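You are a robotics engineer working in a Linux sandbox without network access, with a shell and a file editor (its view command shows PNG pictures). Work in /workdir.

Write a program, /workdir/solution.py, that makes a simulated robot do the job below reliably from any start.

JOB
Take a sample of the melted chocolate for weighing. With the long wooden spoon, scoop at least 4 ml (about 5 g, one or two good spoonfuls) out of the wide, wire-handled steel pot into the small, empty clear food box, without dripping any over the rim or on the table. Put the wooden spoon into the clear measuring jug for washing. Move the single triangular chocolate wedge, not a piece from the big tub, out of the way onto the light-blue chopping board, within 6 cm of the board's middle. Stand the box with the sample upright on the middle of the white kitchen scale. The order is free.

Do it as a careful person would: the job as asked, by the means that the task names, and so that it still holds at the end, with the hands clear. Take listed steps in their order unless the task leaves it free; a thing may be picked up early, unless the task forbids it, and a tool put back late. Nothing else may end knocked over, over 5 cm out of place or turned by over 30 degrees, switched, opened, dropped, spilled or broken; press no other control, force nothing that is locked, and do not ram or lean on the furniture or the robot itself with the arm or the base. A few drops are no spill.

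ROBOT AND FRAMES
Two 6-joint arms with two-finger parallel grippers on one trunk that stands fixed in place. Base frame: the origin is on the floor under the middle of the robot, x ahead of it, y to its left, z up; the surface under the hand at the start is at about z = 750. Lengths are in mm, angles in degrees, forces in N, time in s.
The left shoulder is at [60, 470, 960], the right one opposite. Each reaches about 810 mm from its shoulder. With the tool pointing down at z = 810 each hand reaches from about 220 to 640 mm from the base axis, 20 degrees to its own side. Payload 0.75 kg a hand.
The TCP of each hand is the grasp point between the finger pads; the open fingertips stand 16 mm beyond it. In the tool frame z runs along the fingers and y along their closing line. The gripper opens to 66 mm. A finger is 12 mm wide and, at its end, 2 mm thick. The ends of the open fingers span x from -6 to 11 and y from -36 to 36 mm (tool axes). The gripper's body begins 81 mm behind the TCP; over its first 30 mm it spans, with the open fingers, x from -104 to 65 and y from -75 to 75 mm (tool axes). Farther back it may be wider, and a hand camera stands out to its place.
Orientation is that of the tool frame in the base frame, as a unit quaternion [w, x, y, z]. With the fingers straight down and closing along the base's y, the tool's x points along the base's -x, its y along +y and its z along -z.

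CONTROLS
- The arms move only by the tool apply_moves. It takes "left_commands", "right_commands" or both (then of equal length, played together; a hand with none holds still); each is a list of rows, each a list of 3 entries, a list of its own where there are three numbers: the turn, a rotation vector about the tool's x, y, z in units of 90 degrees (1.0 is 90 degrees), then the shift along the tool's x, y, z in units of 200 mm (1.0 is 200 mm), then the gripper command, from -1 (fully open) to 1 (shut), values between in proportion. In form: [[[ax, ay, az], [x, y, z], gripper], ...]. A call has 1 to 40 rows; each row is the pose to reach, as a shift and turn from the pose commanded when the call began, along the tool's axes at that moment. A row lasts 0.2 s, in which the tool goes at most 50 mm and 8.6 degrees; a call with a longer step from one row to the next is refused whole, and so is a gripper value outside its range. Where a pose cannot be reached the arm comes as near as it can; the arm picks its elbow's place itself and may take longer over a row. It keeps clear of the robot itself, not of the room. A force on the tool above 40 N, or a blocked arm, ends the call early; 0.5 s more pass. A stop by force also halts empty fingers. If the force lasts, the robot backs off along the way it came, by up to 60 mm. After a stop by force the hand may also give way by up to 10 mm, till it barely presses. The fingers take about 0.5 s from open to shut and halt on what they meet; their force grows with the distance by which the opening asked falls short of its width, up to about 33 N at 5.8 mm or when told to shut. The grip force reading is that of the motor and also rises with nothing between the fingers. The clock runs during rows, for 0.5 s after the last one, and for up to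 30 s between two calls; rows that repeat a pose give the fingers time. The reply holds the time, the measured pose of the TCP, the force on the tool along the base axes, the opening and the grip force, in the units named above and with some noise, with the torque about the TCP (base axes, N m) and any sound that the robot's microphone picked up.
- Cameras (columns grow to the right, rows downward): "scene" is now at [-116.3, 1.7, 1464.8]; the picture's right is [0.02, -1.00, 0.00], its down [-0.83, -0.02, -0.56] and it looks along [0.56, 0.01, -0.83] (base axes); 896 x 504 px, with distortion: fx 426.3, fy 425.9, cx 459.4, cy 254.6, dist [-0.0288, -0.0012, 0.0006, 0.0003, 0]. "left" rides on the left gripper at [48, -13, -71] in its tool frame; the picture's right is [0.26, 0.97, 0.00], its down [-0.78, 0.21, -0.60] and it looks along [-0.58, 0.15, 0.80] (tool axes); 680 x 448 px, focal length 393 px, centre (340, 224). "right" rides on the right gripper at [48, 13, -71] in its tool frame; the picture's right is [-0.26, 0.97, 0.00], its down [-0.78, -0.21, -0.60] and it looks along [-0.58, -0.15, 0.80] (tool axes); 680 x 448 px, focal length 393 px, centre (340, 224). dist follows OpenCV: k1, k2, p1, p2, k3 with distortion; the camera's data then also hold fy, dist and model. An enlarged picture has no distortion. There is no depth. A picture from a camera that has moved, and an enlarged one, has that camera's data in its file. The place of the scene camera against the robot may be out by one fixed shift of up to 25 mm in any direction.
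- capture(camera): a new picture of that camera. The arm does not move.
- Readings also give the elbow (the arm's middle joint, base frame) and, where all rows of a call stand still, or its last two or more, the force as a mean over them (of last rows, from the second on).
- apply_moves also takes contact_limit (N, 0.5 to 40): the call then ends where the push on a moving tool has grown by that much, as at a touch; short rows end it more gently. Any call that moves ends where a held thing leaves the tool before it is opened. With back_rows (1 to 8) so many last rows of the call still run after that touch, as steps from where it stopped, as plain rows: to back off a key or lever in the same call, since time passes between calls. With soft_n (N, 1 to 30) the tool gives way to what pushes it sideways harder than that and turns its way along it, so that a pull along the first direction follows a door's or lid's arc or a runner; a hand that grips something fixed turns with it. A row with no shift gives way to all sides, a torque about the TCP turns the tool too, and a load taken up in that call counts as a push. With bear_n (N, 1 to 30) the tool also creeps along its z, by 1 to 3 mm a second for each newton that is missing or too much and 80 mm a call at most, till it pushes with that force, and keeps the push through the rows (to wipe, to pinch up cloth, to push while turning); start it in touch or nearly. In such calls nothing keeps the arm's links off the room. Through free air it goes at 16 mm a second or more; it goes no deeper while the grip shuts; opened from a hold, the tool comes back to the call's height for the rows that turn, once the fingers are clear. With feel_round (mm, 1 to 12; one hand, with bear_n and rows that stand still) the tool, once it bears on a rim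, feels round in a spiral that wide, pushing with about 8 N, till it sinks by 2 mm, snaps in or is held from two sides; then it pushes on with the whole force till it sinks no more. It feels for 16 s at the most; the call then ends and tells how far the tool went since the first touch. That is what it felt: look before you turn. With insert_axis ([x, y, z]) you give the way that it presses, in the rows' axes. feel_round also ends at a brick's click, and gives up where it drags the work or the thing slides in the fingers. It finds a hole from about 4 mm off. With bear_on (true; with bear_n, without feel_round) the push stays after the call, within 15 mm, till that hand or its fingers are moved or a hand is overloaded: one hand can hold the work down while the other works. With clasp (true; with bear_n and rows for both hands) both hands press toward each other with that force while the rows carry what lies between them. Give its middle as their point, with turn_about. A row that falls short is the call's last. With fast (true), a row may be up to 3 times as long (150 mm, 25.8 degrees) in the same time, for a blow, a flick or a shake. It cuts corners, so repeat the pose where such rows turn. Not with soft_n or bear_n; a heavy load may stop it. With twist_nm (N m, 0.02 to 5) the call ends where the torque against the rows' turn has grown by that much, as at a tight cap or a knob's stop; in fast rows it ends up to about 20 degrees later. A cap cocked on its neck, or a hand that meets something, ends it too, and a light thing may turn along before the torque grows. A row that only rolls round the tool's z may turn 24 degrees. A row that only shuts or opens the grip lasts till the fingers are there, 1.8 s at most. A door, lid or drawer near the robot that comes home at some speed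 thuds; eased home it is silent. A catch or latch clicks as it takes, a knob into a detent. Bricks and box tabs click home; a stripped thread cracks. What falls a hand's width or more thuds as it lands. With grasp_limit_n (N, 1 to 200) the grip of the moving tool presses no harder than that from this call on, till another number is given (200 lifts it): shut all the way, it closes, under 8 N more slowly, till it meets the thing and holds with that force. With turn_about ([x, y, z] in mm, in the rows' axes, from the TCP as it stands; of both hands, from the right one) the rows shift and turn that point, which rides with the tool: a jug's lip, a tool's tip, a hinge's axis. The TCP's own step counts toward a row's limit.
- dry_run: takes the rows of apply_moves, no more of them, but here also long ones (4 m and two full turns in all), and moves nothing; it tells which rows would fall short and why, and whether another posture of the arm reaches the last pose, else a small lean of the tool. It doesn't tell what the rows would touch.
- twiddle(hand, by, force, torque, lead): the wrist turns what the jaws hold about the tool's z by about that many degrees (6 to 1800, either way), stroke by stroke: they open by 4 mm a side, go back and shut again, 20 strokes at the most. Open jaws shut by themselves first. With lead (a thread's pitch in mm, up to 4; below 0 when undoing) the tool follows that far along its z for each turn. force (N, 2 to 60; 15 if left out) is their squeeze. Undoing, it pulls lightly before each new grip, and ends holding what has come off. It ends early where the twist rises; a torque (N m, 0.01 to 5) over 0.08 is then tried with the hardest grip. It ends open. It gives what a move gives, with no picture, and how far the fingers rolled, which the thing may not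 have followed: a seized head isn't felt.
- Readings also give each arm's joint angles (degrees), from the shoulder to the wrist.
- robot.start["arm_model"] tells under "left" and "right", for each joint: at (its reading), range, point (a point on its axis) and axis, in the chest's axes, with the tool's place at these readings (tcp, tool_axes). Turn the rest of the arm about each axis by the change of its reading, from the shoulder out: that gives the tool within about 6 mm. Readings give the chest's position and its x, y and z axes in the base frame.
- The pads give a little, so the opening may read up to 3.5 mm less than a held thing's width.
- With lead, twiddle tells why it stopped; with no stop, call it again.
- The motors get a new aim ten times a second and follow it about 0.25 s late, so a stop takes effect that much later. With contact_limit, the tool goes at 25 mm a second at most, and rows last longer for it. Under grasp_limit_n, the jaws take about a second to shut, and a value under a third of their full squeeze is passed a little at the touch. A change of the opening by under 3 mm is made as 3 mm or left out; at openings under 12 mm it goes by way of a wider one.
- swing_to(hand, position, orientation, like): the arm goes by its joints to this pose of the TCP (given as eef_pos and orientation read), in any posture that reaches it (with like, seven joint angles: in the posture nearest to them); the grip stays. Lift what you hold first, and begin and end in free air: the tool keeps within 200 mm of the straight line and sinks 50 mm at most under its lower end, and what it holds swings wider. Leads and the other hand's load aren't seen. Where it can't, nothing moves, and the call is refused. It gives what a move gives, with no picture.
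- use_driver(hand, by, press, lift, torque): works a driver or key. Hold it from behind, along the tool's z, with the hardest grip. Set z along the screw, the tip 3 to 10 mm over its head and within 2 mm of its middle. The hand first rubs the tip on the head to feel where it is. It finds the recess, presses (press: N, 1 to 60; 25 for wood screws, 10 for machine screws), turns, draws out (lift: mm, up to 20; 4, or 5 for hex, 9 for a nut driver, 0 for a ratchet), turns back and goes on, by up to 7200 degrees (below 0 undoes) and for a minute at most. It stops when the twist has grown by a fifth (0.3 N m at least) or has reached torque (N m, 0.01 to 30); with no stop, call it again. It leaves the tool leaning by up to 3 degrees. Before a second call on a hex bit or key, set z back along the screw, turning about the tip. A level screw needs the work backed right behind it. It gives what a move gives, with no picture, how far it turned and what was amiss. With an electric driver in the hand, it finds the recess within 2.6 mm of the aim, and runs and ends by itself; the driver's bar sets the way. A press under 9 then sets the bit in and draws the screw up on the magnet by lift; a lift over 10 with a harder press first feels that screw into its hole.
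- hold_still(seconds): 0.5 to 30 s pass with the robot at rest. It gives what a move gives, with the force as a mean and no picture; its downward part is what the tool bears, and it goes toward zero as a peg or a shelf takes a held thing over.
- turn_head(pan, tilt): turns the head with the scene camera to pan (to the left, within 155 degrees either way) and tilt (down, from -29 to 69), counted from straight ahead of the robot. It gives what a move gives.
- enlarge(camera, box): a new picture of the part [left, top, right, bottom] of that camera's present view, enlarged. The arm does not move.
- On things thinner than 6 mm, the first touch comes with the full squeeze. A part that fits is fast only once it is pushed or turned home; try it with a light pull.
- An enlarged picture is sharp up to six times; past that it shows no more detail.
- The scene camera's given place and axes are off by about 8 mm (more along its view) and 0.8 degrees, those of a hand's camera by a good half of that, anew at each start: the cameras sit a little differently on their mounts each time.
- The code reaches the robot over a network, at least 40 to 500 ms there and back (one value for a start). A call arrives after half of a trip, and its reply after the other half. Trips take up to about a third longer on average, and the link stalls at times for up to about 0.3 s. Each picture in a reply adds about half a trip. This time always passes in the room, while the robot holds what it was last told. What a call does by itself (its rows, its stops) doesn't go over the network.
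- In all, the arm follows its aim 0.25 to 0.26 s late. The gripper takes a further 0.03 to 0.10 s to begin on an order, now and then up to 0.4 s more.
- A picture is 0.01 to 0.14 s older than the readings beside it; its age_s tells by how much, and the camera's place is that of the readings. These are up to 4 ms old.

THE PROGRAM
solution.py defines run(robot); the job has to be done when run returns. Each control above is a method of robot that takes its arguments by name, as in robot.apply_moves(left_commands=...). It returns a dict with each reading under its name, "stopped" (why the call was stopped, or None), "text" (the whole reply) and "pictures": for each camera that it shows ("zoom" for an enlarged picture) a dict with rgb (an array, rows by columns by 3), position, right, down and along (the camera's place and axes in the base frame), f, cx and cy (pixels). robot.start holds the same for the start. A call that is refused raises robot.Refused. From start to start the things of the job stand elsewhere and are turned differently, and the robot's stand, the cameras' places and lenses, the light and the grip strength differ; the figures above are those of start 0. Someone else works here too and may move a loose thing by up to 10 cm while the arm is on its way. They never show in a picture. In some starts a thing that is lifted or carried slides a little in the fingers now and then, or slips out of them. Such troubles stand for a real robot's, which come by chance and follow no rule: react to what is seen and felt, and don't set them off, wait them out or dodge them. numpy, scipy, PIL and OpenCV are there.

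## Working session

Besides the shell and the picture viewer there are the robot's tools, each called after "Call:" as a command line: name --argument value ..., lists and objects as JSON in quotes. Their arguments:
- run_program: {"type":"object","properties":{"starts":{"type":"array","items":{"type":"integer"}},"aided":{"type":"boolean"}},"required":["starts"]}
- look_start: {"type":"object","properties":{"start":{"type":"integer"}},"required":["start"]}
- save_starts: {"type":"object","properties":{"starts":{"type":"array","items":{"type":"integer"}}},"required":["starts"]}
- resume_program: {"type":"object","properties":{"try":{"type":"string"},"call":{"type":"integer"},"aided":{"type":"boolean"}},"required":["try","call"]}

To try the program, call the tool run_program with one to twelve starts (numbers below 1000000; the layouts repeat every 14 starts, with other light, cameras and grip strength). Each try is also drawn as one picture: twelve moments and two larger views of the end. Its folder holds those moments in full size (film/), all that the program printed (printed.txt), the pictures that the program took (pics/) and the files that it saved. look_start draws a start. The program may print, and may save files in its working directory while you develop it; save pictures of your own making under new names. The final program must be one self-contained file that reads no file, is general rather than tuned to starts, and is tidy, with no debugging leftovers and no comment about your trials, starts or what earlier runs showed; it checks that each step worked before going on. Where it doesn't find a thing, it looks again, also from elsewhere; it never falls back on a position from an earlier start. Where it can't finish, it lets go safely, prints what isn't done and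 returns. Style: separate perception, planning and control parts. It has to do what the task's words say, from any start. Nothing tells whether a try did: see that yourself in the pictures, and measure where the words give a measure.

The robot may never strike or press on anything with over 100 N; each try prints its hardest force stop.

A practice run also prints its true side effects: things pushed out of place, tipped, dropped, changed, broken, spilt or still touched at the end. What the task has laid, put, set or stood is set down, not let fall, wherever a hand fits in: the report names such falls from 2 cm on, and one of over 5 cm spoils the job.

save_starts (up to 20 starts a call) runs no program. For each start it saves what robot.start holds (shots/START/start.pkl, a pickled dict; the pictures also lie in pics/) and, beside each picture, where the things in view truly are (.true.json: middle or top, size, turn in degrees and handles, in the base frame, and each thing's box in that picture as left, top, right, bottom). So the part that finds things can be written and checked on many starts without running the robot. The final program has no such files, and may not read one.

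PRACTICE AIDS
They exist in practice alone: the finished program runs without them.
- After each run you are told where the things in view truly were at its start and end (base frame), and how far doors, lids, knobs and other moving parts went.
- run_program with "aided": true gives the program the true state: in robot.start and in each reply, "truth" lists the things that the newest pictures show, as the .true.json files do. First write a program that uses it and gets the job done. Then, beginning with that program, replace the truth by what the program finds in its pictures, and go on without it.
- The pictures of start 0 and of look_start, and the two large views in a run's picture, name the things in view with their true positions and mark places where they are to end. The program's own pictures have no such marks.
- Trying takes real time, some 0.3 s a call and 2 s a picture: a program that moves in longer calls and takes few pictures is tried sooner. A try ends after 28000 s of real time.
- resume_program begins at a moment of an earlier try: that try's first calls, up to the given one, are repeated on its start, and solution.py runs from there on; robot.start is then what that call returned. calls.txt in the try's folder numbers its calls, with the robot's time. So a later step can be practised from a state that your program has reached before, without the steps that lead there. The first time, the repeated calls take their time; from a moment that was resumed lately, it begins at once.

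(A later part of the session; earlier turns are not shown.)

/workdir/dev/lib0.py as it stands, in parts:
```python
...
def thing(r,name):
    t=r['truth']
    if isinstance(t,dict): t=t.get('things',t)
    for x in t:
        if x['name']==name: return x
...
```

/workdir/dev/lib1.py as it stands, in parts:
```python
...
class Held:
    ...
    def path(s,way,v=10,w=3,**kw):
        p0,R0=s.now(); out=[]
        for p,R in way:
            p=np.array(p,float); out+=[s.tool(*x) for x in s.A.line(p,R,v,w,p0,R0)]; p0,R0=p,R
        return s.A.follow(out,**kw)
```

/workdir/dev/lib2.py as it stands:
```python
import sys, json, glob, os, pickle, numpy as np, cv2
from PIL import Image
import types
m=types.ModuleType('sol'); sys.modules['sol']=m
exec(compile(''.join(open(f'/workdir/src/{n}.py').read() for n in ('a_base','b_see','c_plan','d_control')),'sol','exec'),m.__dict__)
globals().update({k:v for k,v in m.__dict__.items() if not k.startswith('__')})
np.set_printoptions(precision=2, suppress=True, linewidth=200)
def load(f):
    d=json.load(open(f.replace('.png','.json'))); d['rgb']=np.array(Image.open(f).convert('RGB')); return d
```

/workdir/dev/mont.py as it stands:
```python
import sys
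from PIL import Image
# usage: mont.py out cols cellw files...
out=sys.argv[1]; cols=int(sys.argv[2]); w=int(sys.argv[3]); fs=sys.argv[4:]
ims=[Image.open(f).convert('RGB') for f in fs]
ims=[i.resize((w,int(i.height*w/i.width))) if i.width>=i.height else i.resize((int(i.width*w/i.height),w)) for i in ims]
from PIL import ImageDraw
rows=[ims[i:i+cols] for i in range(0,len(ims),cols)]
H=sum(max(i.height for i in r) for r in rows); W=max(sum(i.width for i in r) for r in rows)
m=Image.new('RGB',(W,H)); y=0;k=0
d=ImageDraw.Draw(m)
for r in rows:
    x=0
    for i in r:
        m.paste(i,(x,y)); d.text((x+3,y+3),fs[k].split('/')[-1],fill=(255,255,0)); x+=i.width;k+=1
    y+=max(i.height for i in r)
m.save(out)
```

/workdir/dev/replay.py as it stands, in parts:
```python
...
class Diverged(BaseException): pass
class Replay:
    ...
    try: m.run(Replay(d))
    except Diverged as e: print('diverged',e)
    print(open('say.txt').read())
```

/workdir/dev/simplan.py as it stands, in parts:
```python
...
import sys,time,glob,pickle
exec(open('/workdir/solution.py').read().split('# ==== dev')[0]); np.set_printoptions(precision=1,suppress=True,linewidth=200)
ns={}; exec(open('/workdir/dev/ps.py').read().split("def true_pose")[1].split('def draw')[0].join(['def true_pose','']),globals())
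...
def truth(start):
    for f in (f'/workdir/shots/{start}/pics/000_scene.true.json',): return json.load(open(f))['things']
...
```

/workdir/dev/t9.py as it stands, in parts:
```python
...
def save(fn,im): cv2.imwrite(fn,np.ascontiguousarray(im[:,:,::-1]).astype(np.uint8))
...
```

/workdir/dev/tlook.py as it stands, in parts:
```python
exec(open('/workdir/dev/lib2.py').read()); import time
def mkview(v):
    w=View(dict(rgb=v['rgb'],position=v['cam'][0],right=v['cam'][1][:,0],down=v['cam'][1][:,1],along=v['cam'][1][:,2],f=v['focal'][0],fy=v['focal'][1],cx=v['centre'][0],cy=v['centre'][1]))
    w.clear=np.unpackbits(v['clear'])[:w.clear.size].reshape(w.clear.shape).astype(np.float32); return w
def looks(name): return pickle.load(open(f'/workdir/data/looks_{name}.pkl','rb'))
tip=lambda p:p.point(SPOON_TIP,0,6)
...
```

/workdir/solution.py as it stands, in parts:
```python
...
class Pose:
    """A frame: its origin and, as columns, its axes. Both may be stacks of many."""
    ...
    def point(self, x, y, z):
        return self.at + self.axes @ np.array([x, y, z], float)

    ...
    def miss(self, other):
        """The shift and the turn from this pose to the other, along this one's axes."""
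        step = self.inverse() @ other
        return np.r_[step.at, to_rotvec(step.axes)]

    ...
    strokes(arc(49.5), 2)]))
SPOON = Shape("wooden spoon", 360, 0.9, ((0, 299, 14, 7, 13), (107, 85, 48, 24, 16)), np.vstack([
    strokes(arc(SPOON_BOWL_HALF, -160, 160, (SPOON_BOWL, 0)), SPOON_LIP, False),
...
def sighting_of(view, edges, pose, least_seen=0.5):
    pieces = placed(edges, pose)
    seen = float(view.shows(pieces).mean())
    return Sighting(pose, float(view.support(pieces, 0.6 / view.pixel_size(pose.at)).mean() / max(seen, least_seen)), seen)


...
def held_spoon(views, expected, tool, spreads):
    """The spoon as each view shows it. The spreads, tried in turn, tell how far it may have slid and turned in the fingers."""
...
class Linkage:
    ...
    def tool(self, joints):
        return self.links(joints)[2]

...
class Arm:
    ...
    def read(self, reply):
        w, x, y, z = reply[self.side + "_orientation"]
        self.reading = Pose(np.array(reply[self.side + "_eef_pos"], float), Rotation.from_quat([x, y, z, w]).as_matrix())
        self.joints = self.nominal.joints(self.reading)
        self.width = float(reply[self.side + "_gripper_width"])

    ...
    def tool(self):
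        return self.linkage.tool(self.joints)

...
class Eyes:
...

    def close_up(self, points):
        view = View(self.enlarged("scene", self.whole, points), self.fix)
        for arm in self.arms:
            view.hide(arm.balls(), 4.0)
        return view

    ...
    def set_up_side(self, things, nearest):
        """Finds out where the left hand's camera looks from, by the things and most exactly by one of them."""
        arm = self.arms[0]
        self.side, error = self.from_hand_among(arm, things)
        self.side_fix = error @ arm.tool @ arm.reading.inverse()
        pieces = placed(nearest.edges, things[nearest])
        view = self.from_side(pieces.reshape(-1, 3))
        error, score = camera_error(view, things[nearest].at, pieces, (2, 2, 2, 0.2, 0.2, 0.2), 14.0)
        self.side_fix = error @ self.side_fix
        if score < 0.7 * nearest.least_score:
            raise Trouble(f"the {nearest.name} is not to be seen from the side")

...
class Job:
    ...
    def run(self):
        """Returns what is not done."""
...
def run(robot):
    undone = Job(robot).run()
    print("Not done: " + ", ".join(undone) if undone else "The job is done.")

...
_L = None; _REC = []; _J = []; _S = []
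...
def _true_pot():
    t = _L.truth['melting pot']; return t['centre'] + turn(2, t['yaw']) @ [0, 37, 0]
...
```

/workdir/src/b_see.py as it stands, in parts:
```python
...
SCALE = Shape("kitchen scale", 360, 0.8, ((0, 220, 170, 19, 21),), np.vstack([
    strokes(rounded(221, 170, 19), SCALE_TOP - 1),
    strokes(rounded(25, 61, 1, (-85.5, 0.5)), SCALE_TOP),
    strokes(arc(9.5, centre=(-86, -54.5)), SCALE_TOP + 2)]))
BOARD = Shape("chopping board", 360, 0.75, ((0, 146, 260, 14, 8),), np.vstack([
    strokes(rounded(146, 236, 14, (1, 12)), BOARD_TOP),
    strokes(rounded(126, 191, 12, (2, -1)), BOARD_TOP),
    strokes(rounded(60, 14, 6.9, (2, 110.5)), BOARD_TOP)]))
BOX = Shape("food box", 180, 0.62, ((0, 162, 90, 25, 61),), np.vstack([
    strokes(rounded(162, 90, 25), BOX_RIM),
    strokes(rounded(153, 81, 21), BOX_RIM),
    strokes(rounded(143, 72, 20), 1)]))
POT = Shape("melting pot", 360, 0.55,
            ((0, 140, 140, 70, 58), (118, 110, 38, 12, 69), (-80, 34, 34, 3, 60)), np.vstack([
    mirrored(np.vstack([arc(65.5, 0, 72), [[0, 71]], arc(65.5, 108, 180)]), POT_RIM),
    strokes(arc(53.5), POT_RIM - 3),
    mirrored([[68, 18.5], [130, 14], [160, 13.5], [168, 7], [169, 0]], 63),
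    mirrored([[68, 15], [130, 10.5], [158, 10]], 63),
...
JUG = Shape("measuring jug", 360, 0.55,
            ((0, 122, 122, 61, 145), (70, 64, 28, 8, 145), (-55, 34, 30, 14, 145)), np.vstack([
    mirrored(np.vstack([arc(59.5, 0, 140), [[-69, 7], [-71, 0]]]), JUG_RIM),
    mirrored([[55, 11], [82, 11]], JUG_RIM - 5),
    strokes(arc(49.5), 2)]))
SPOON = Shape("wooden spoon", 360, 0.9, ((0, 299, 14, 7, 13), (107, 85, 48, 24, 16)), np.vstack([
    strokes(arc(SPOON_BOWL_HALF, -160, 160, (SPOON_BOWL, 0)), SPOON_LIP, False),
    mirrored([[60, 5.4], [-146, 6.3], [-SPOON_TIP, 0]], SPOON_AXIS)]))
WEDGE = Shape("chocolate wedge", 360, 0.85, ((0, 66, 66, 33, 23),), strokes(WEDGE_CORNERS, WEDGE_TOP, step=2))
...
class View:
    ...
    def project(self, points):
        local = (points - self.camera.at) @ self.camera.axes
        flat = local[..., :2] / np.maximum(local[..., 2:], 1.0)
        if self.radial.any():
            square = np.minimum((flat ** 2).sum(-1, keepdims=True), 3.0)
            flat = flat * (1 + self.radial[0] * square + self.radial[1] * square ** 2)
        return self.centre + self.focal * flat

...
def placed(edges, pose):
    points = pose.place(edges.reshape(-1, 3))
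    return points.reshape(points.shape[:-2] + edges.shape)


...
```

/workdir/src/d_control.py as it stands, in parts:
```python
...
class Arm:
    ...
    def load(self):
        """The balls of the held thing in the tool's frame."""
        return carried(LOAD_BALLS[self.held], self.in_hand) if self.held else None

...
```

View /tmp/m.png

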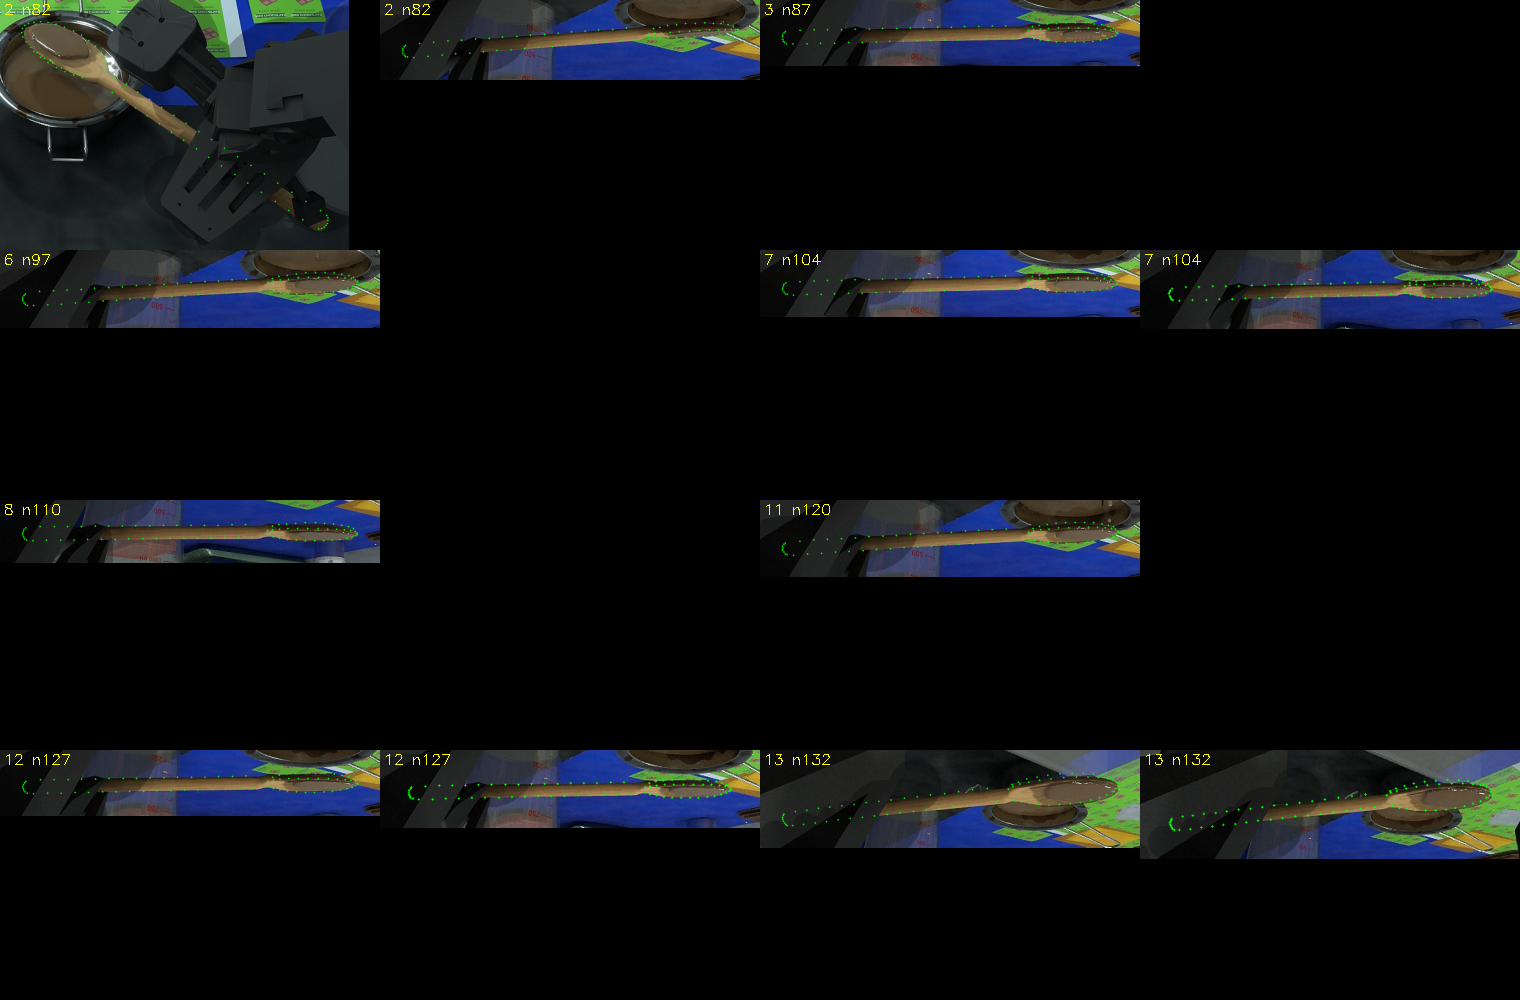

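```bash
cd /workdir && cat runs/027_start36/calls.txt | sed -n '80,135p' | cut -c1-100 | grep -n enlarge | head -30; ls runs/027_start36/pics | grep png | sed -n '25,75p' | tr '\n' ' '
```

```text
2:81 159.1 s enlarge
3:82 159.6 s enlarge
7:86 170.3 s enlarge
8:87 170.8 s enlarge
10:89 175.0 s enlarge
11:90 175.4 s enlarge
13:92 180.7 s enlarge
14:93 181.1 s enlarge
17:96 190.4 s enlarge
18:97 190.9 s enlarge
22:101 200.5 s enlarge
23:102 201.0 s enlarge
24:103 202.2 s enlarge
25:104 202.6 s enlarge
28:107 206.9 s enlarge
29:108 207.5 s enlarge
30:109 213.5 s enlarge
31:110 214.0 s enlarge
33:112 217.5 s enlarge
34:113 217.9 s enlarge
36:115 221.8 s enlarge
37:116 222.2 s enlarge
40:119 232.3 s enlarge
41:120 232.8 s enlarge
45:124 242.4 s enlarge
46:125 242.8 s enlarge
47:126 244.0 s enlarge
48:127 244.4 s enlarge
50:129 249.9 s enlarge
51:130 250.4 s enlarge
063_zoom.png 064_zoom.png 067_zoom.png 068_right.png 072_zoom.png 073_right.png 075_right.png 094_zoom.png 095_zoom.png 098_zoom.png 099_zoom.png 103_zoom.png 104_zoom.png 109_zoom.png 110_zoom.png 112_zoom.png 113_zoom.png 116_zoom.png 117_zoom.png 121_zoom.png 122_zoom.png 127_zoom.png 128_zoom.png 129_zoom.png 130_zoom.png 133_zoom.png 134_zoom.png 135_zoom.png 137_zoom.png 139_zoom.png 140_zoom.png 142_zoom.png 143_zoom.png 147_zoom.png 148_zoom.png 153_zoom.png 154_zoom.png 155_zoom.png 156_zoom.png 158_zoom.png 159_zoom.png 160_zoom.png 161_zoom.png 165_zoom.png 166_zoom.png 167_zoom.png 168_zoom.png 169_zoom.png 170_zoom.png 173_zoom.png 174_zoom.png 
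```

```bash
cd /workdir && P=runs/027_start36/pics; Q=runs/027_start28/pics; ls $Q | grep png | tail -42 | head -26 | tr '\n' ' '; python3 dev/mont.py /tmp/m.png 3 500 $P/109_zoom.png $P/127_zoom.png $P/128_zoom.png $P/158_zoom.png $P/159_zoom.png $P/161_zoom.png
```

```text
157_zoom.png 160_zoom.png 161_zoom.png 164_zoom.png 165_zoom.png 166_zoom.png 167_zoom.png 171_zoom.png 172_zoom.png 173_zoom.png 174_zoom.png 177_zoom.png 178_zoom.png 179_zoom.png 180_zoom.png 183_zoom.png 184_zoom.png 185_zoom.png 186_zoom.png 187_zoom.png 189_zoom.png 191_zoom.png 192_zoom.png 193_zoom.png 197_zoom.png 198_zoom.png 
```

View /tmp/m.png

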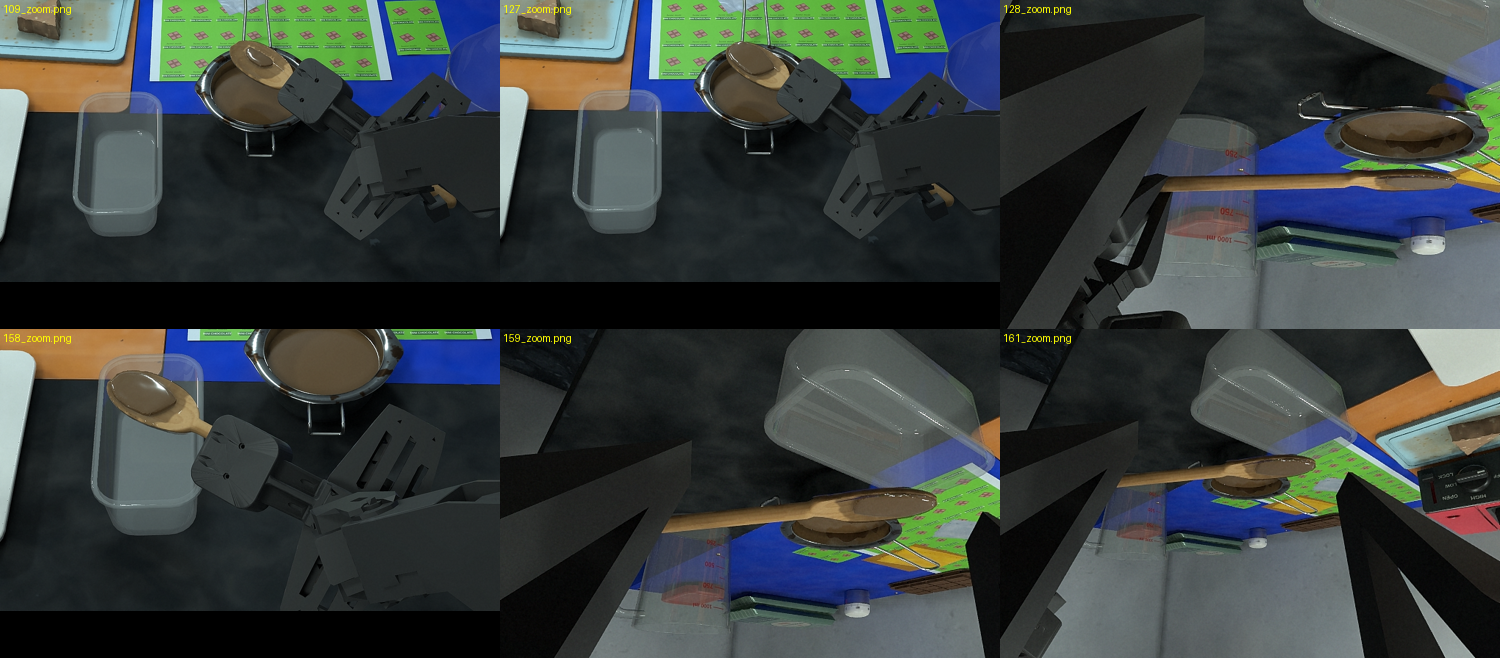

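```bash
cd /workdir && cat > dev/mklooks.py <<'EOF'
"""usage: mklooks.py rundir ; replays the run's own program and saves every look at the held spoon"""
import sys,os,types,pickle,numpy as np
sys.path.insert(0,'/workdir/dev'); from replay import Replay,Diverged
d=os.path.abspath(sys.argv[1]); src=open(d+'/solution.py').read()
w='/tmp/rp_'+os.path.basename(d); os.makedirs(w,exist_ok=True); os.chdir(w); os.system('rm -f *')
m=types.ModuleType('x'); sys.modules['x']=m; exec(compile(src,'solution.py','exec'),m.__dict__)
out=[]; cur=[]
def grab(name):
    f=getattr(m.Eyes,name)
    def g(s,*a,**k):
        v=f(s,*a,**k); v.clear0=v.clear.copy(); cur.append(v); return v
    setattr(m.Eyes,name,g)
grab('close_up'); grab('from_side')
cls=m.Sampler; la=cls.look_at_spoon
P=lambda p:(p.at,p.axes)
def look(s,*a,**k):
    arm=s.arm; cur.clear(); rec=dict(tool=P(arm.tool),before=P(arm.tool@arm.in_hand),ok=False)
    try:
        r=la(s,*a,**k); rec['ok']=True; return r
    finally:
        rec.update(after=P(arm.tool@arm.in_hand),tool_after=P(arm.tool),truth=m._L.truth.get('wooden spoon'),n=m._L.n,
          off=(s.things[m.POT].at-m._true_pot())*[1,1,0] if m._L.truth else None,
          views=[dict(rgb=v.rgb.astype(np.uint8),cam=P(v.camera),focal=v.focal,centre=v.centre,clear=np.packbits(v.clear0>0.5)) for v in cur[:2]])
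        out.append(rec)
        if len(sys.argv)>2 and len(out)>=int(sys.argv[2]): raise Diverged('enough')
cls.look_at_spoon=look
try: m.run(Replay(d))
except Diverged as e: print('diverged',e)
except Exception as e: print('err',repr(e))
pickle.dump(out,open('/workdir/data/looks_'+os.path.basename(d)+'.pkl','wb')); print(d,len(out))
EOF
(python3 dev/mklooks.py runs/027_start28 >/dev/null 2>&1; python3 dev/mklooks.py runs/027_start34 >/dev/null 2>&1 ) & python3 dev/mklooks.py runs/027_start36 | tail -1; python3 dev/mklooks.py runs/027_start33 | tail -1; wait
cat > dev/tlook3.py <<'EOF'
exec(open('/workdir/dev/tlook.py').read().split("if __name__")[0])
S=((7, 5, 5, 5, 5, 2), (12, 6, 6, 6, 16, 3))
for name in sys.argv[1:]:
    for k,r in enumerate(looks(name)):
        if len(r['views'])<2: continue
        vs=[mkview(v) for v in r['views']]; tool=Pose(*r['tool']); b=Pose(*r['before']); a=Pose(*r['after']); out=f"{name[-7:]} {k} {r.get('ok')} tt {r['truth']['tilt']}"
        t0=time.time(); ss=held_spoon(vs,b,tool,S)
        err=lambda s: (s.pose.point(0,0,8)-r['off']-r['truth']['centre']).round() if r.get('off') is not None else ''
        print(out+f" | {time.time()-t0:.1f}s "+' '.join(f"{s.score:.2f}/{s.seen:.2f} r{b.miss(s.pose)[3]:.0f} p{b.miss(s.pose)[4]:.0f} d{np.linalg.norm(tip(s.pose)-tip(b)):.0f} {err(s)}" for s in ss),flush=True)
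EOF
python3 dev/tlook3.py 027_start28 027_start34 > /tmp/o1.txt & python3 dev/tlook3.py 027_start36; wait; cat /tmp/o1.txt
```

```text
/workdir/runs/027_start36 20
/workdir/runs/027_start33 8
start36 0 True tt 14 | 2.9s 1.00/0.78 r14 p3 d14 [ 5. -0. -1.] 0.95/0.87 r9 p2 d12 [ 2. -1.  1.]
start36 1 True tt 37 | 1.0s 1.11/0.71 r3 p-0 d5 [ 4. -1. -2.] 1.13/0.96 r3 p0 d4 [ 2. -0.  0.]
start36 2 True tt 8 | 3.4s 1.00/0.55 r12 p2 d10 [ 6.  2. -0.] 0.98/0.69 r13 p1 d9 [ 7.  2. -0.]
start36 3 True tt 6 | 1.4s 1.03/0.41 r0 p1 d4 [ 5.  1. -0.] 1.14/0.68 r-1 p1 d4 [ 4. -1. -0.]
start36 4 True tt 10 | 2.4s 0.94/0.36 r1 p1 d3 [ 4.  1. -1.] 1.10/0.73 r-0 p0 d4 [ 4. -0. -0.]
start36 5 True tt 37 | 1.2s 1.20/0.49 r1 p-0 d5 [ 3. -0. -0.] 1.00/0.95 r1 p0 d4 [ 3.  1. -0.]
start36 6 True tt 5 | 2.8s 1.05/0.40 r2 p-0 d5 [ 8. -1. -4.] 1.00/0.68 r1 p-1 d5 [ 8. -4. -2.]
start36 7 False tt 5 | 2.7s 0.97/0.41 r1 p1 d2 [ 7. -0. -2.] 1.09/0.68 r-0 p0 d0 [ 6. -2. -1.]
start36 8 True tt 4 | 3.6s 0.92/0.42 r1 p-0 d3 [ 6. -1. -2.] 1.14/0.73 r-0 p-0 d4 [ 6. -2. -1.]
start36 9 True tt 10 | 2.7s 0.98/0.34 r1 p1 d4 [ 5. -1. -0.] 1.08/0.73 r0 p0 d4 [ 4. -1. -0.]
start36 10 True tt 40 | 2.9s 1.19/0.41 r-0 p3 d16 [ 2.  0. -0.] 0.97/0.95 r2 p3 d14 [1. 2. 0.]
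start36 11 True tt 5 | 3.6s 1.07/0.41 r3 p1 d6 [ 6. -0. -2.] 0.99/0.68 r1 p1 d6 [ 5. -3. -1.]
start36 12 True tt 4 | 1.4s 1.03/0.44 r2 p1 d7 [ 6.  0. -2.] 1.11/0.70 r1 p0 d6 [ 6. -2. -1.]
start36 13 False tt 4 | 1.6s 1.06/0.42 r1 p0 d9 [ 7. -0. -2.] 0.88/0.72 r1 p1 d10 [ 8. -2. -1.]
start36 14 False tt 4 | 1.2s 1.10/0.42 r1 p0 d9 [ 7. -0. -1.] 0.91/0.66 r1 p0 d8 [ 7. -1. -1.]
start36 15 False tt 4 | 1.2s 1.14/0.42 r1 p0 d8 [ 7. -1. -2.] 0.86/0.69 r1 p1 d11 [ 9. -3. -2.]
start36 16 False tt 4 | 1.2s 1.13/0.42 r1 p1 d10 [ 8. -1. -2.] 0.92/0.67 r1 p1 d11 [10. -3. -2.]
start36 17 False tt 4 | 1.2s 1.13/0.42 r1 p1 d10 [ 8. -0. -2.] 0.91/0.69 r1 p1 d11 [ 8. -1. -1.]
start36 18 True tt 11 | 1.3s 1.26/0.74 r2 p1 d10 [ 0.  2. -2.] 0.95/0.84 r1 p1 d8 [ 1.  5. -1.]
start36 19 True tt 66 | 0.5s 1.19/0.66 r0 p-0 d2 [ 2.  1. -4.] 1.17/0.65 r-1 p-0 d1 [ 1.  1. -2.]
start28 0 True tt 8 | 1.4s 1.18/0.58 r5 p-0 d5 [-1. -2. -0.] 1.04/0.78 r5 p-0 d7 [-1. -3. -0.]
start28 1 True tt 36 | 1.0s 1.14/0.87 r-0 p-1 d6 [ 1. -4. -3.] 1.10/0.75 r-1 p-0 d6 [ 2. -4. -2.]
start28 2 False tt 9 | 2.7s 1.20/0.58 r-3 p-2 d10 [ 0. -1.  1.] 0.77/0.88 r-4 p-2 d9 [ 3. -4. -1.]
start28 3 True tt 9 | 2.6s 1.27/0.57 r-2 p-3 d11 [ 1. -2. -1.] 0.92/0.84 r-3 p-2 d11 [ 2. -1. -0.]
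start28 4 False tt 9 | 2.7s 1.27/0.76 r-4 p4 d17 [ 1. -2.  0.] 0.77/0.91 r-3 p3 d15 [ 0. -2.  1.]
start28 5 False tt 9 | 3.9s 1.27/0.75 r-5 p4 d12 [ 1. -3. -2.] 0.76/0.85 r-3 p3 d10 [ 0. -2. -1.]
start28 6 True tt 18 | 2.6s 1.24/0.71 r-4 p6 d30 [ 2.  1. -4.] 0.95/0.63 r-0 p7 d30 [ 3.  0. -1.]
start28 7 True tt 66 | 1.1s 1.25/0.60 r-2 p-0 d3 [ 2. -2. -6.] 1.27/0.49 r0 p-0 d3 [ 2. -3. -3.]
start34 0 True tt 15 | 1.7s 1.08/0.78 r-1 p4 d15 [1. 1. 1.] 1.08/0.74 r-3 p4 d16 [1. 1. 0.]
start34 1 True tt 36 | 1.4s 1.10/0.92 r-0 p-1 d3 [ 3. -1. -2.] 1.06/0.77 r-1 p-0 d4 [ 5. -2. -2.]
start34 2 True tt 9 | 2.1s 1.21/0.76 r-1 p2 d10 [ 3.  1. -1.] 0.86/0.83 r-3 p3 d13 [ 2.  1. -0.]
start34 3 True tt 7 | 3.2s 1.15/0.76 r-1 p0 d2 [ 3.  1. -1.] 0.96/0.82 r-2 p0 d4 [ 5. -1. -1.]
start34 4 True tt 6 | 1.6s 1.22/0.76 r-3 p-1 d4 [ 5.  1. -1.] 1.07/0.64 r-2 p-0 d5 [ 7.  1. -2.]
start34 5 True tt 5 | 1.8s 1.21/0.79 r-2 p-0 d1 [ 5.  1. -1.] 1.14/0.68 r-0 p0 d2 [ 6. -0. -2.]
start34 6 True tt 20 | 1.7s 1.15/0.88 r-3 p8 d38 [-2.  3. -3.] 1.08/0.91 r-1 p11 d41 [-2.  2.  1.]
start34 7 True tt 64 | 0.9s 1.20/0.74 r-1 p-1 d7 [-1.  1. -4.] 1.21/0.72 r1 p-2 d6 [-2.  2. -3.]
```

```bash
cd /workdir && cat > dev/mktracks.py <<'EOF'
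"""usage: mktracks.py rundir [n]; replays the run's own program and saves every call of track"""
import sys,os,types,pickle,numpy as np
sys.path.insert(0,'/workdir/dev'); from replay import Replay,Diverged
d=os.path.abspath(sys.argv[1]); src=open(d+'/solution.py').read()
w='/tmp/rp_'+os.path.basename(d); os.makedirs(w,exist_ok=True); os.chdir(w); os.system('rm -f *')
m=types.ModuleType('x'); sys.modules['x']=m; exec(compile(src,'solution.py','exec'),m.__dict__)
out=[]; P=lambda p:(p.at,p.axes) if p is not None else None
import cv2
tr=m.track
def track(v,thing,things,within):
    r=tr(v,thing,things,within); old=m.sighting_of(v,thing.edges,things[thing],0.05)
    out.append(dict(n=m._L.n,thing=thing.name,things={t.name:P(p) for t,p in things.items()},within=within,same=r is things[thing],res=P(r),truth=dict(m._L.truth),
      view=dict(rgb=v.rgb.astype(np.uint8),cam=P(v.camera),focal=v.focal,centre=v.centre,clear=np.packbits(v.clear>0.5))))
    print(len(out)-1,m._L.n,thing.name,within,f'old {old.score:.2f}/{old.seen:.2f}','' if r is things[thing] else ('GONE' if r is None else f'MOVED {(r.at-things[thing].at).round()} {r.yaw-things[thing].yaw:.0f}'),flush=True)
    if len(sys.argv)>2 and len(out)>=int(sys.argv[2]): raise Diverged('enough')
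    return r
m.track=track
try: m.run(Replay(d))
except Diverged as e: print('diverged',e)
except Exception as e: print('err',repr(e))
pickle.dump(out,open('/workdir/data/tracks_'+os.path.basename(d)+'.pkl','wb'))
EOF
python3 dev/mktracks.py runs/027_start28 40 > /tmp/o1.txt & python3 dev/mktracks.py runs/027_start39 14; wait; grep -E "jug|spoon" /tmp/o1.txt; sed -n 10,22p runs/027_start39/log.txt | cut -c1-330; grep find runs/027_start39/say.txt | head -6
```

```text
0 11 food box 5.0 old 0.98/1.00 
1 11 chocolate wedge 5.0 old 1.15/1.00 
2 22 chopping board 5.0 old 0.97/0.82 
Trouble: the left arm was stopped: out of reach
Trouble: the left arm did not get to its place
3 36 melting pot 5.0 old 0.92/1.00 
4 36 food box 5.0 old 1.01/1.00 
5 41 melting pot 5.0 old 0.93/0.89 
6 41 measuring jug 5.0 old 0.24/0.53 MOVED [ 1. -1.  0.] -47
Trouble: the measuring jug has been moved
7 47 melting pot 5.0 old 0.93/0.90 
8 47 measuring jug 5.0 old 0.24/0.53 GONE
Trouble: the measuring jug has been moved
9 53 melting pot 5.0 old 0.93/0.90 
10 53 measuring jug 5.0 old 0.29/0.54 GONE
Trouble: the measuring jug has been moved
11 59 melting pot 5.0 old 0.93/0.90 
12 59 measuring jug 5.0 old 0.25/0.54 GONE
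Trouble: the measuring jug has been moved
13 65 melting pot 5.0 old 0.93/0.90 
diverged enough
6 35 measuring jug 5.0 old 0.84/0.55 
7 35 wooden spoon 5.0 old 1.40/0.26 
8 36 measuring jug 20.0 old 0.58/0.55 
10 39 measuring jug 5.0 old 0.86/0.53 
11 39 wooden spoon 5.0 old 1.41/0.25 
12 40 measuring jug 20.0 old 0.72/0.45 
13 64 measuring jug 5.0 old 0.98/0.67 
14 64 wooden spoon 5.0 old 1.18/0.68 
15 65 measuring jug 20.0 old 0.00/0.00 
16 68 measuring jug 5.0 old 0.92/0.27 
17 68 wooden spoon 5.0 old 1.01/0.41 
18 69 measuring jug 20.0 old 0.00/0.00 
21 93 measuring jug 5.0 old 0.76/0.48 
22 93 wooden spoon 5.0 old 1.18/0.77 
23 94 measuring jug 20.0 old 0.48/0.55 MOVED [ 1. -0.  0.] -84
Trouble: the measuring jug has been moved
26 100 measuring jug 5.0 old 0.76/0.48 
27 100 wooden spoon 5.0 old 1.19/0.77 
28 101 measuring jug 20.0 old 0.40/0.59 MOVED [ 2. -0.  0.] -166
Trouble: the measuring jug has been moved
31 107 measuring jug 5.0 old 0.80/0.51 
32 107 wooden spoon 5.0 old 1.19/0.78 
33 108 measuring jug 20.0 old 0.50/0.60 
36 111 measuring jug 5.0 old 0.89/0.51 
37 111 wooden spoon 5.0 old 1.12/0.54 
38 112 measuring jug 20.0 old 0.42/0.34 
19 34.0 apply_moves left rows 4 {} p [376.1, 285.2, 783.2] F [12.0, -5.0, 8.1] w 47.3 32.6  | 
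20 35.3 apply_moves left rows 3 {} p [375.4, 285.8, 805.4] F [-1.7, 1.5, -9.3] w 47.3 32.7  | 
21 40.8 apply_moves left rows 24 {} p [600.1, 214.7, 799.7] F [-19.8, 6.3, 2.8] w 47.2 33.1  | 
23 42.3 apply_moves left rows 3 {} p [599.3, 214.0, 782.2] F [2.4, 0.9, 3.8] w 47.2 32.7  | 
24 43.7 apply_moves left rows 4 {} p [602.8, 211.0, 778.0] F [-18.8, 7.9, 9.3] w 47.2 32.7  | 
25 45.0 apply_moves left rows 3 {} p [603.7, 210.7, 777.4] F [16.4, -3.8, 11.6] w 47.2 32.6  | 
26 46.2 apply_moves left rows 3 {} p [603.5, 210.7, 777.3] F [9.5, -2.9, 11.6] w 47.2 32.9  | 
27 48.1 apply_moves left rows 4 {} p [603.5, 211.1, 777.9] F [-6.0, 1.9, 0.2] w 66.0 0.0  | 
28 50.1 apply_moves left rows 7 {} p [583.4, 249.4, 809.7] F [18.5, -5.0, -8.1] w 66.0 0.1  | 
29 56.0 apply_moves left rows 26 {} p [293.2, 495.9, 1084.7] F [10.2, -0.5, 5.6] w 66.0 0.0  | 
30 56.9 swing_to left rows 0 {} p [294.3, 494.3, 1079.4] F [-8.4, -0.1, -9.3] w 66.0 0.1  | 
35 71.2 apply_moves left rows 20 {} p [279.2, 211.1, 921.3] F [1.5, -0.2, 7.0] w 66.0 0.0  | 
40 78.5 apply_moves right rows 19 {} p [239.4, -152.1, 917.8] F [-3.3, -12.8, 0.9] w 66.0 0.2  | 
[8 10s] find chopping board [585.9 195.8 750. ] -3 ([608.0, 225.0, 754.0], -93.0, 0)
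[9 10s] find chocolate wedge [360.2 284.7 768. ] 0 ([381.0, 293.0, 779.0], -90.0, 0)
[33 57s] find chopping board [573.8 207.7 750. ] -3 ([596.0, 237.0, 754.0], -93.0, 0)
[34 57s] find chocolate wedge [564.1 207.4 758. ] 106 ([590.0, 229.0, 769.0], 16.0, 0)
[39 71s] find wooden spoon [ 352.9 -198.4  750. ] 0 ([370.0, -180.0, 758.0], 0.0, 0)
[45 84s] find wooden spoon [ 352.9 -198.4  750. ] 0 ([370.0, -180.0, 758.0], 0.0, 0)
```

```bash
cd /workdir && cat > dev/showtracks.py <<'EOF'
exec(open('/workdir/dev/tlook.py').read().split("if __name__")[0])
ALL={t.name:t for t in (SCALE,BOARD,BOX,POT,JUG,SPOON,WEDGE)}
def tracks(name): return pickle.load(open(f'/workdir/data/tracks_{name}.pkl','rb'))
if __name__=='__main__':
  ims=[]
  for a in sys.argv[1:]:
    name,k=a.split(':'); r=tracks(name)[int(k)]; v=mkview(r['view']); th=ALL[r['thing']]
    im=np.ascontiguousarray(np.clip(1.3*v.rgb*(0.7+0.3*v.clear[...,None]),0,255).astype(np.uint8))
    for pose,c in ((Pose(*r['things'][th.name]),(0,255,0)),(Pose(*r['res']) if r['res'] and not r['same'] else None,(255,0,0))):
        if pose is not None:
            for p in v.project(placed(th.edges,pose).mean(1))[::2]: cv2.circle(im,tuple(int(x) for x in p),1,c,-1)
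    s=760/im.shape[1]; im=cv2.resize(im,None,fx=s,fy=s,interpolation=cv2.INTER_AREA); o=np.zeros((500,760,3),np.uint8); o[:min(500,im.shape[0])]=im[:500,:760]; ims.append(o)
  if len(ims)%2: ims.append(ims[0]*0)
  Image.fromarray(np.vstack([np.hstack(ims[i:i+2]) for i in range(0,len(ims),2)])).save('/tmp/m.png')
EOF
python3 dev/showtracks.py 027_start39:6 027_start39:8 027_start28:23 027_start28:28; sed -n 17,20p runs/027_start39/log.txt | cut -c1-40; python3 - <<'EOF'
import pickle,numpy as np
s,rec=pickle.load(open('/workdir/runs/027_start39/calls.pkl','rb'))
for i in range(19,29):
    k,kw,r=rec[i]
    if 'left_joint angles' in r: print(i+1,k,r['left_joint angles'],[l for l in r['text'].splitlines() if 'reach' in l])
print({k:v['range'] if isinstance(v,dict) and 'range' in v else v for k,v in enumerate(s['arm_model']['left']['joints'])} if 'joints' in s['arm_model']['left'] else s['arm_model']['left'])
EOF
```

```text
27 48.1 apply_moves left rows 4 {} p [60
28 50.1 apply_moves left rows 7 {} p [58
29 56.0 apply_moves left rows 26 {} p [2
30 56.9 swing_to left rows 0 {} p [294.3
20 apply_moves [25.3, 34.6, 0.0, 94.9, 9.4, 76.9, 18.3] []
21 apply_moves [17.8, 51.8, 0.0, 61.8, 28.3, 55.7, 105.9] []
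23 apply_moves [17.9, 53.1, 0.0, 63.0, 29.2, 52.9, 105.0] []
24 apply_moves [18.0, 54.3, 0.0, 61.6, 29.6, 52.8, 104.5] []
25 apply_moves [18.0, 54.3, 0.0, 61.8, 29.9, 52.2, 103.9] []
26 apply_moves [17.9, 54.3, 0.0, 62.0, 30.2, 52.1, 103.6] []
27 apply_moves [17.9, 54.2, 0.0, 62.0, 30.1, 52.2, 103.6] ["left hand out of reach, approached as far as the arm can: row 1 (row 1: the arm can't take that pose from this posture; short by 0.0 mm and 3.0 degrees)"]
28 apply_moves [14.6, 45.0, 0.0, 73.7, 31.6, 51.7, 98.6] []
29 apply_moves [-5.3, -24.5, 0.0, 109.5, -1.2, 93.3, -2.7] []
{'at': [49.52, 3.07, 0.0, 82.17, 0.18, 95.42, 49.46], 'range': [[-175.0, 175.0], [-104.0, 70.0], [0.0, 0.0], [2.0, 178.0], [-175.0, 175.0], [-105.0, 126.0], [-175.0, 175.0]], 'point': [[60.0, 470.0, -48.0], [60.0, 470.0, 0.0], [60.0, 470.0, 0.0], [109.0, 412.6, 296.4], [238.4, 261.0, 313.0], [303.1, 185.2, 321.3], [302.1, 185.8, 216.6]], 'axis': [[0.0, 0.0, -1.0], [0.7606, 0.6492, 0.0], [0.0, 0.0, 0.0], [0.7606, 0.6492, 0.0], [-0.6469, 0.758, -0.0831], [0.7608, 0.649, -0.0032], [0.0098, -0.0066, 0.9999]], 'slides': [False, False, False, False, False, False, False], 'tcp': [301.2, 186.5, 121.6], 'tool_axes': [[-1.0, 0.0006, 0.009], [0.0006, 1.0, 0.0066], [-0.009, 0.0066, -0.9999]]}
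```

View /tmp/m.png

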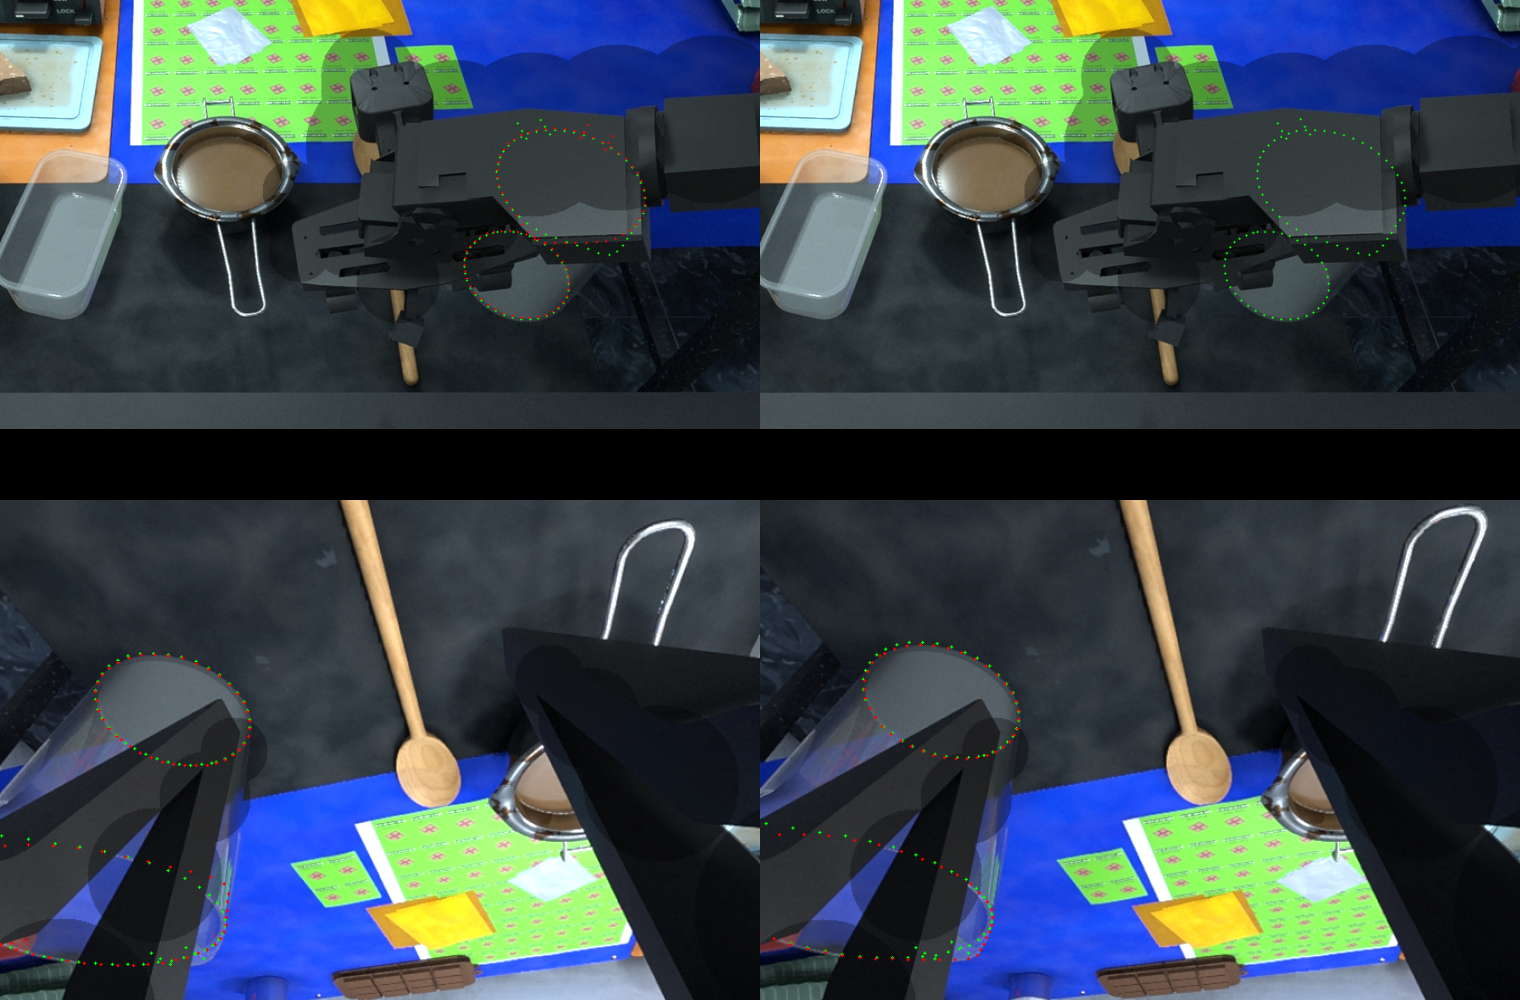

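```bash
cd /workdir && cat > dev/truths.py <<'EOF'
import pickle,sys,numpy as np
s,rec=pickle.load(open(sys.argv[1]+'/calls.pkl','rb')); name=sys.argv[2]; a,b=int(sys.argv[3]),int(sys.argv[4]); side=sys.argv[5]
for i in range(a-1,b):
    k,kw,r=rec[i]; t=[x for x in r.get('truth',[]) or [] if x['name']==name and 'centre' in x]
    print(i+1,k,kw.get('camera',''),r.get('time_s'),r.get(side+'_eef_pos'),r.get(side+'_gripper_width'),r.get(side+'_force'),[(x['centre'],x['yaw'],x['tilt']) for x in t], r.get('stopped') or '')
EOF
python3 dev/truths.py runs/027_start36 'chocolate wedge' 9 20 left; python3 dev/truths.py runs/027_start34 'wooden spoon' 32 52 right; grep align runs/027_start34/say.txt | sed -n 3,5p
```

```text
9 enlarge scene None None None None [([431.0, 293.0, 779.0], -90.0, 0)] 
10 apply_moves  27.0 [385.6, 259.6, 865.2] 66.0 [-0.5, -0.1, 5.0] [([431.0, 293.0, 779.0], -90.0, 0)] 
11 enlarge scene None None None None [([431.0, 293.0, 779.0], -90.0, 0)] 
12 capture left None None None None [([431.0, 293.0, 779.0], -90.0, 0)] 
13 apply_moves  30.1 [411.6, 283.3, 836.3] 66.0 [-8.6, 6.2, 3.3] [([431.0, 293.0, 779.0], -90.0, 0)] 
14 apply_moves  31.1 [411.9, 287.2, 835.5] 66.0 [8.4, -6.7, -5.5] [([431.0, 293.0, 779.0], -90.0, 0)] 
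15 capture left None None None None [([431.0, 293.0, 779.0], -90.0, 0)] 
16 apply_moves  33.2 [414.6, 294.2, 820.6] 66.0 [-0.1, -1.2, 6.0] [([431.0, 293.0, 779.0], -90.0, 0)] 
17 apply_moves  35.2 [425.7, 304.2, 794.6] 66.0 [-7.1, 4.7, 4.9] [([431.0, 293.0, 779.0], -90.0, 0)] 
18 apply_moves  37.3 [426.1, 304.3, 794.4] 0.0 [-7.4, 5.0, 4.6] [([456.0, 319.0, 779.0], -137.0, 0)] 
19 apply_moves  38.5 [426.3, 304.3, 794.2] 0.0 [-7.5, 5.2, 4.5] [([456.0, 319.0, 779.0], -137.0, 0)] 
20 apply_moves  40.5 [426.7, 304.4, 794.1] 65.8 [-7.2, 4.8, 4.1] [([456.0, 319.0, 779.0], -137.0, 0)] 
32 enlarge scene None None None None [([258.0, -163.0, 758.0], -98.0, 0)] 
33 apply_moves  66.9 [286.7, -56.3, 924.4] 66.0 [-8.5, -17.1, -1.5] [([258.0, -163.0, 758.0], -98.0, 0)] 
34 enlarge scene None None None None [([258.0, -163.0, 758.0], -98.0, 0)] 
35 capture right None None None None [([258.0, -163.0, 758.0], -98.0, 0)] 
36 apply_moves  71.2 [286.9, -55.4, 924.1] 43.9 [-4.1, -8.8, 1.3] [([258.0, -163.0, 758.0], -98.0, 0)] 
37 apply_moves  73.6 [272.6, -97.8, 843.3] 43.9 [8.0, 17.7, -4.5] [([258.0, -163.0, 758.0], -98.0, 0)] 
38 enlarge scene None None None None [([258.0, -163.0, 758.0], -98.0, 0)] 
39 capture right None None None None [([258.0, -163.0, 758.0], -98.0, 0)] 
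40 apply_moves  77.9 [267.8, -106.8, 812.9] 43.9 [2.0, 2.1, 5.4] [([258.0, -159.0, 758.0], -98.0, 0)] 
41 capture right None None None None [([253.0, -106.0, 758.0], -98.0, 0)] 
42 apply_moves  80.0 [260.0, -103.1, 794.9] 43.9 [1.4, 1.3, 4.7] [([249.0, -71.0, 758.0], -99.0, 0)] 
43 apply_moves  81.5 [257.0, -109.6, 773.6] 43.9 [2.7, 2.1, 5.4] [([249.0, -71.0, 758.0], -99.0, 0)] 
44 apply_moves  83.2 [256.2, -109.5, 773.3] 24.1 [-2.1, -2.3, 7.2] [([251.0, -71.0, 758.0], -98.0, 1)] 
45 apply_moves  85.2 [256.2, -109.5, 773.2] 24.1 [-1.6, -1.4, 9.5] [([251.0, -71.0, 758.0], -98.0, 0)] 
46 apply_moves  86.1 [255.6, -110.5, 773.2] 24.1 [-1.2, -0.2, 2.1] [([251.0, -71.0, 758.0], -98.0, 1)] 
47 apply_moves  87.8 [254.4, -110.6, 773.9] 16.3 [-0.8, 0.3, 5.2] [([253.0, -71.0, 758.0], -98.0, 12)] 
48 apply_moves  89.8 [254.5, -110.5, 773.6] 16.7 [1.4, 2.4, 9.0] [([253.0, -71.0, 758.0], -98.0, 10)] 
49 apply_moves  90.7 [253.9, -111.2, 773.9] 16.3 [-0.1, 0.9, 0.1] [([253.0, -71.0, 758.0], -98.0, 9)] 
50 apply_moves  92.5 [254.7, -111.7, 775.8] 0.0 [-0.1, 2.1, 2.8] [([257.0, -72.0, 758.0], -100.0, 0)] 
51 apply_moves  93.6 [254.7, -111.9, 775.6] 0.0 [-0.2, 1.6, 0.7] [([257.0, -72.0, 758.0], -100.0, 0)] 
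52 apply_moves  95.3 [255.1, -112.5, 775.5] 43.5 [-0.4, -0.7, 0.3] [([257.0, -72.0, 758.0], -100.0, 0)] 
[35 67s] align right wooden spoon [0.84, 1.3] tool-read [3.  0.7 1. ] [-1.9  2.   0.3]
[39 74s] align right wooden spoon [1.08, 1.25] tool-read [3.6 0.7 1.1] [-2.1  2.1 -0.1]
[41 78s] align right wooden spoon [0.77, 0.88] tool-read [10.1 -7.9  1.3] [-4.9  1.3  0.4]
```

```bash
cd /workdir && grep -E "find" runs/027_start36/say.txt | head -5; P=runs/027_start36/pics; ls $P | grep png | head -22 | tr '\n' ' '; python3 dev/mont.py /tmp/m.png 3 500 $(ls $P/*_left.png | head -5) $(ls runs/027_start34/pics/*_right.png | sed -n 4p)
```

```text
[8 10s] find chopping board [665.3 224.8 750. ] -4 
[9 10s] find chocolate wedge [440.7 312.2 768. ] 0 ([431.0, 293.0, 779.0], -90.0, 0)
[25 47s] find chopping board [665.3 224.8 750. ] -4 ([658.0, 225.0, 754.0], -93.0, 0)
[26 47s] find chocolate wedge [472.6 338.3 768. ] -47 ([456.0, 319.0, 779.0], -137.0, 0)
[44 90s] find chopping board [665.1 224.8 750. ] -4 ([658.0, 225.0, 754.0], -93.0, 0)
000_left.png 000_right.png 000_scene.png 005_scene.png 006_zoom.png 007_zoom.png 008_zoom.png 009_zoom.png 011_zoom.png 014_zoom.png 015_left.png 018_left.png 029_zoom.png 030_zoom.png 031_zoom.png 033_zoom.png 036_zoom.png 037_left.png 039_left.png 047_zoom.png 057_zoom.png 058_zoom.png 
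```

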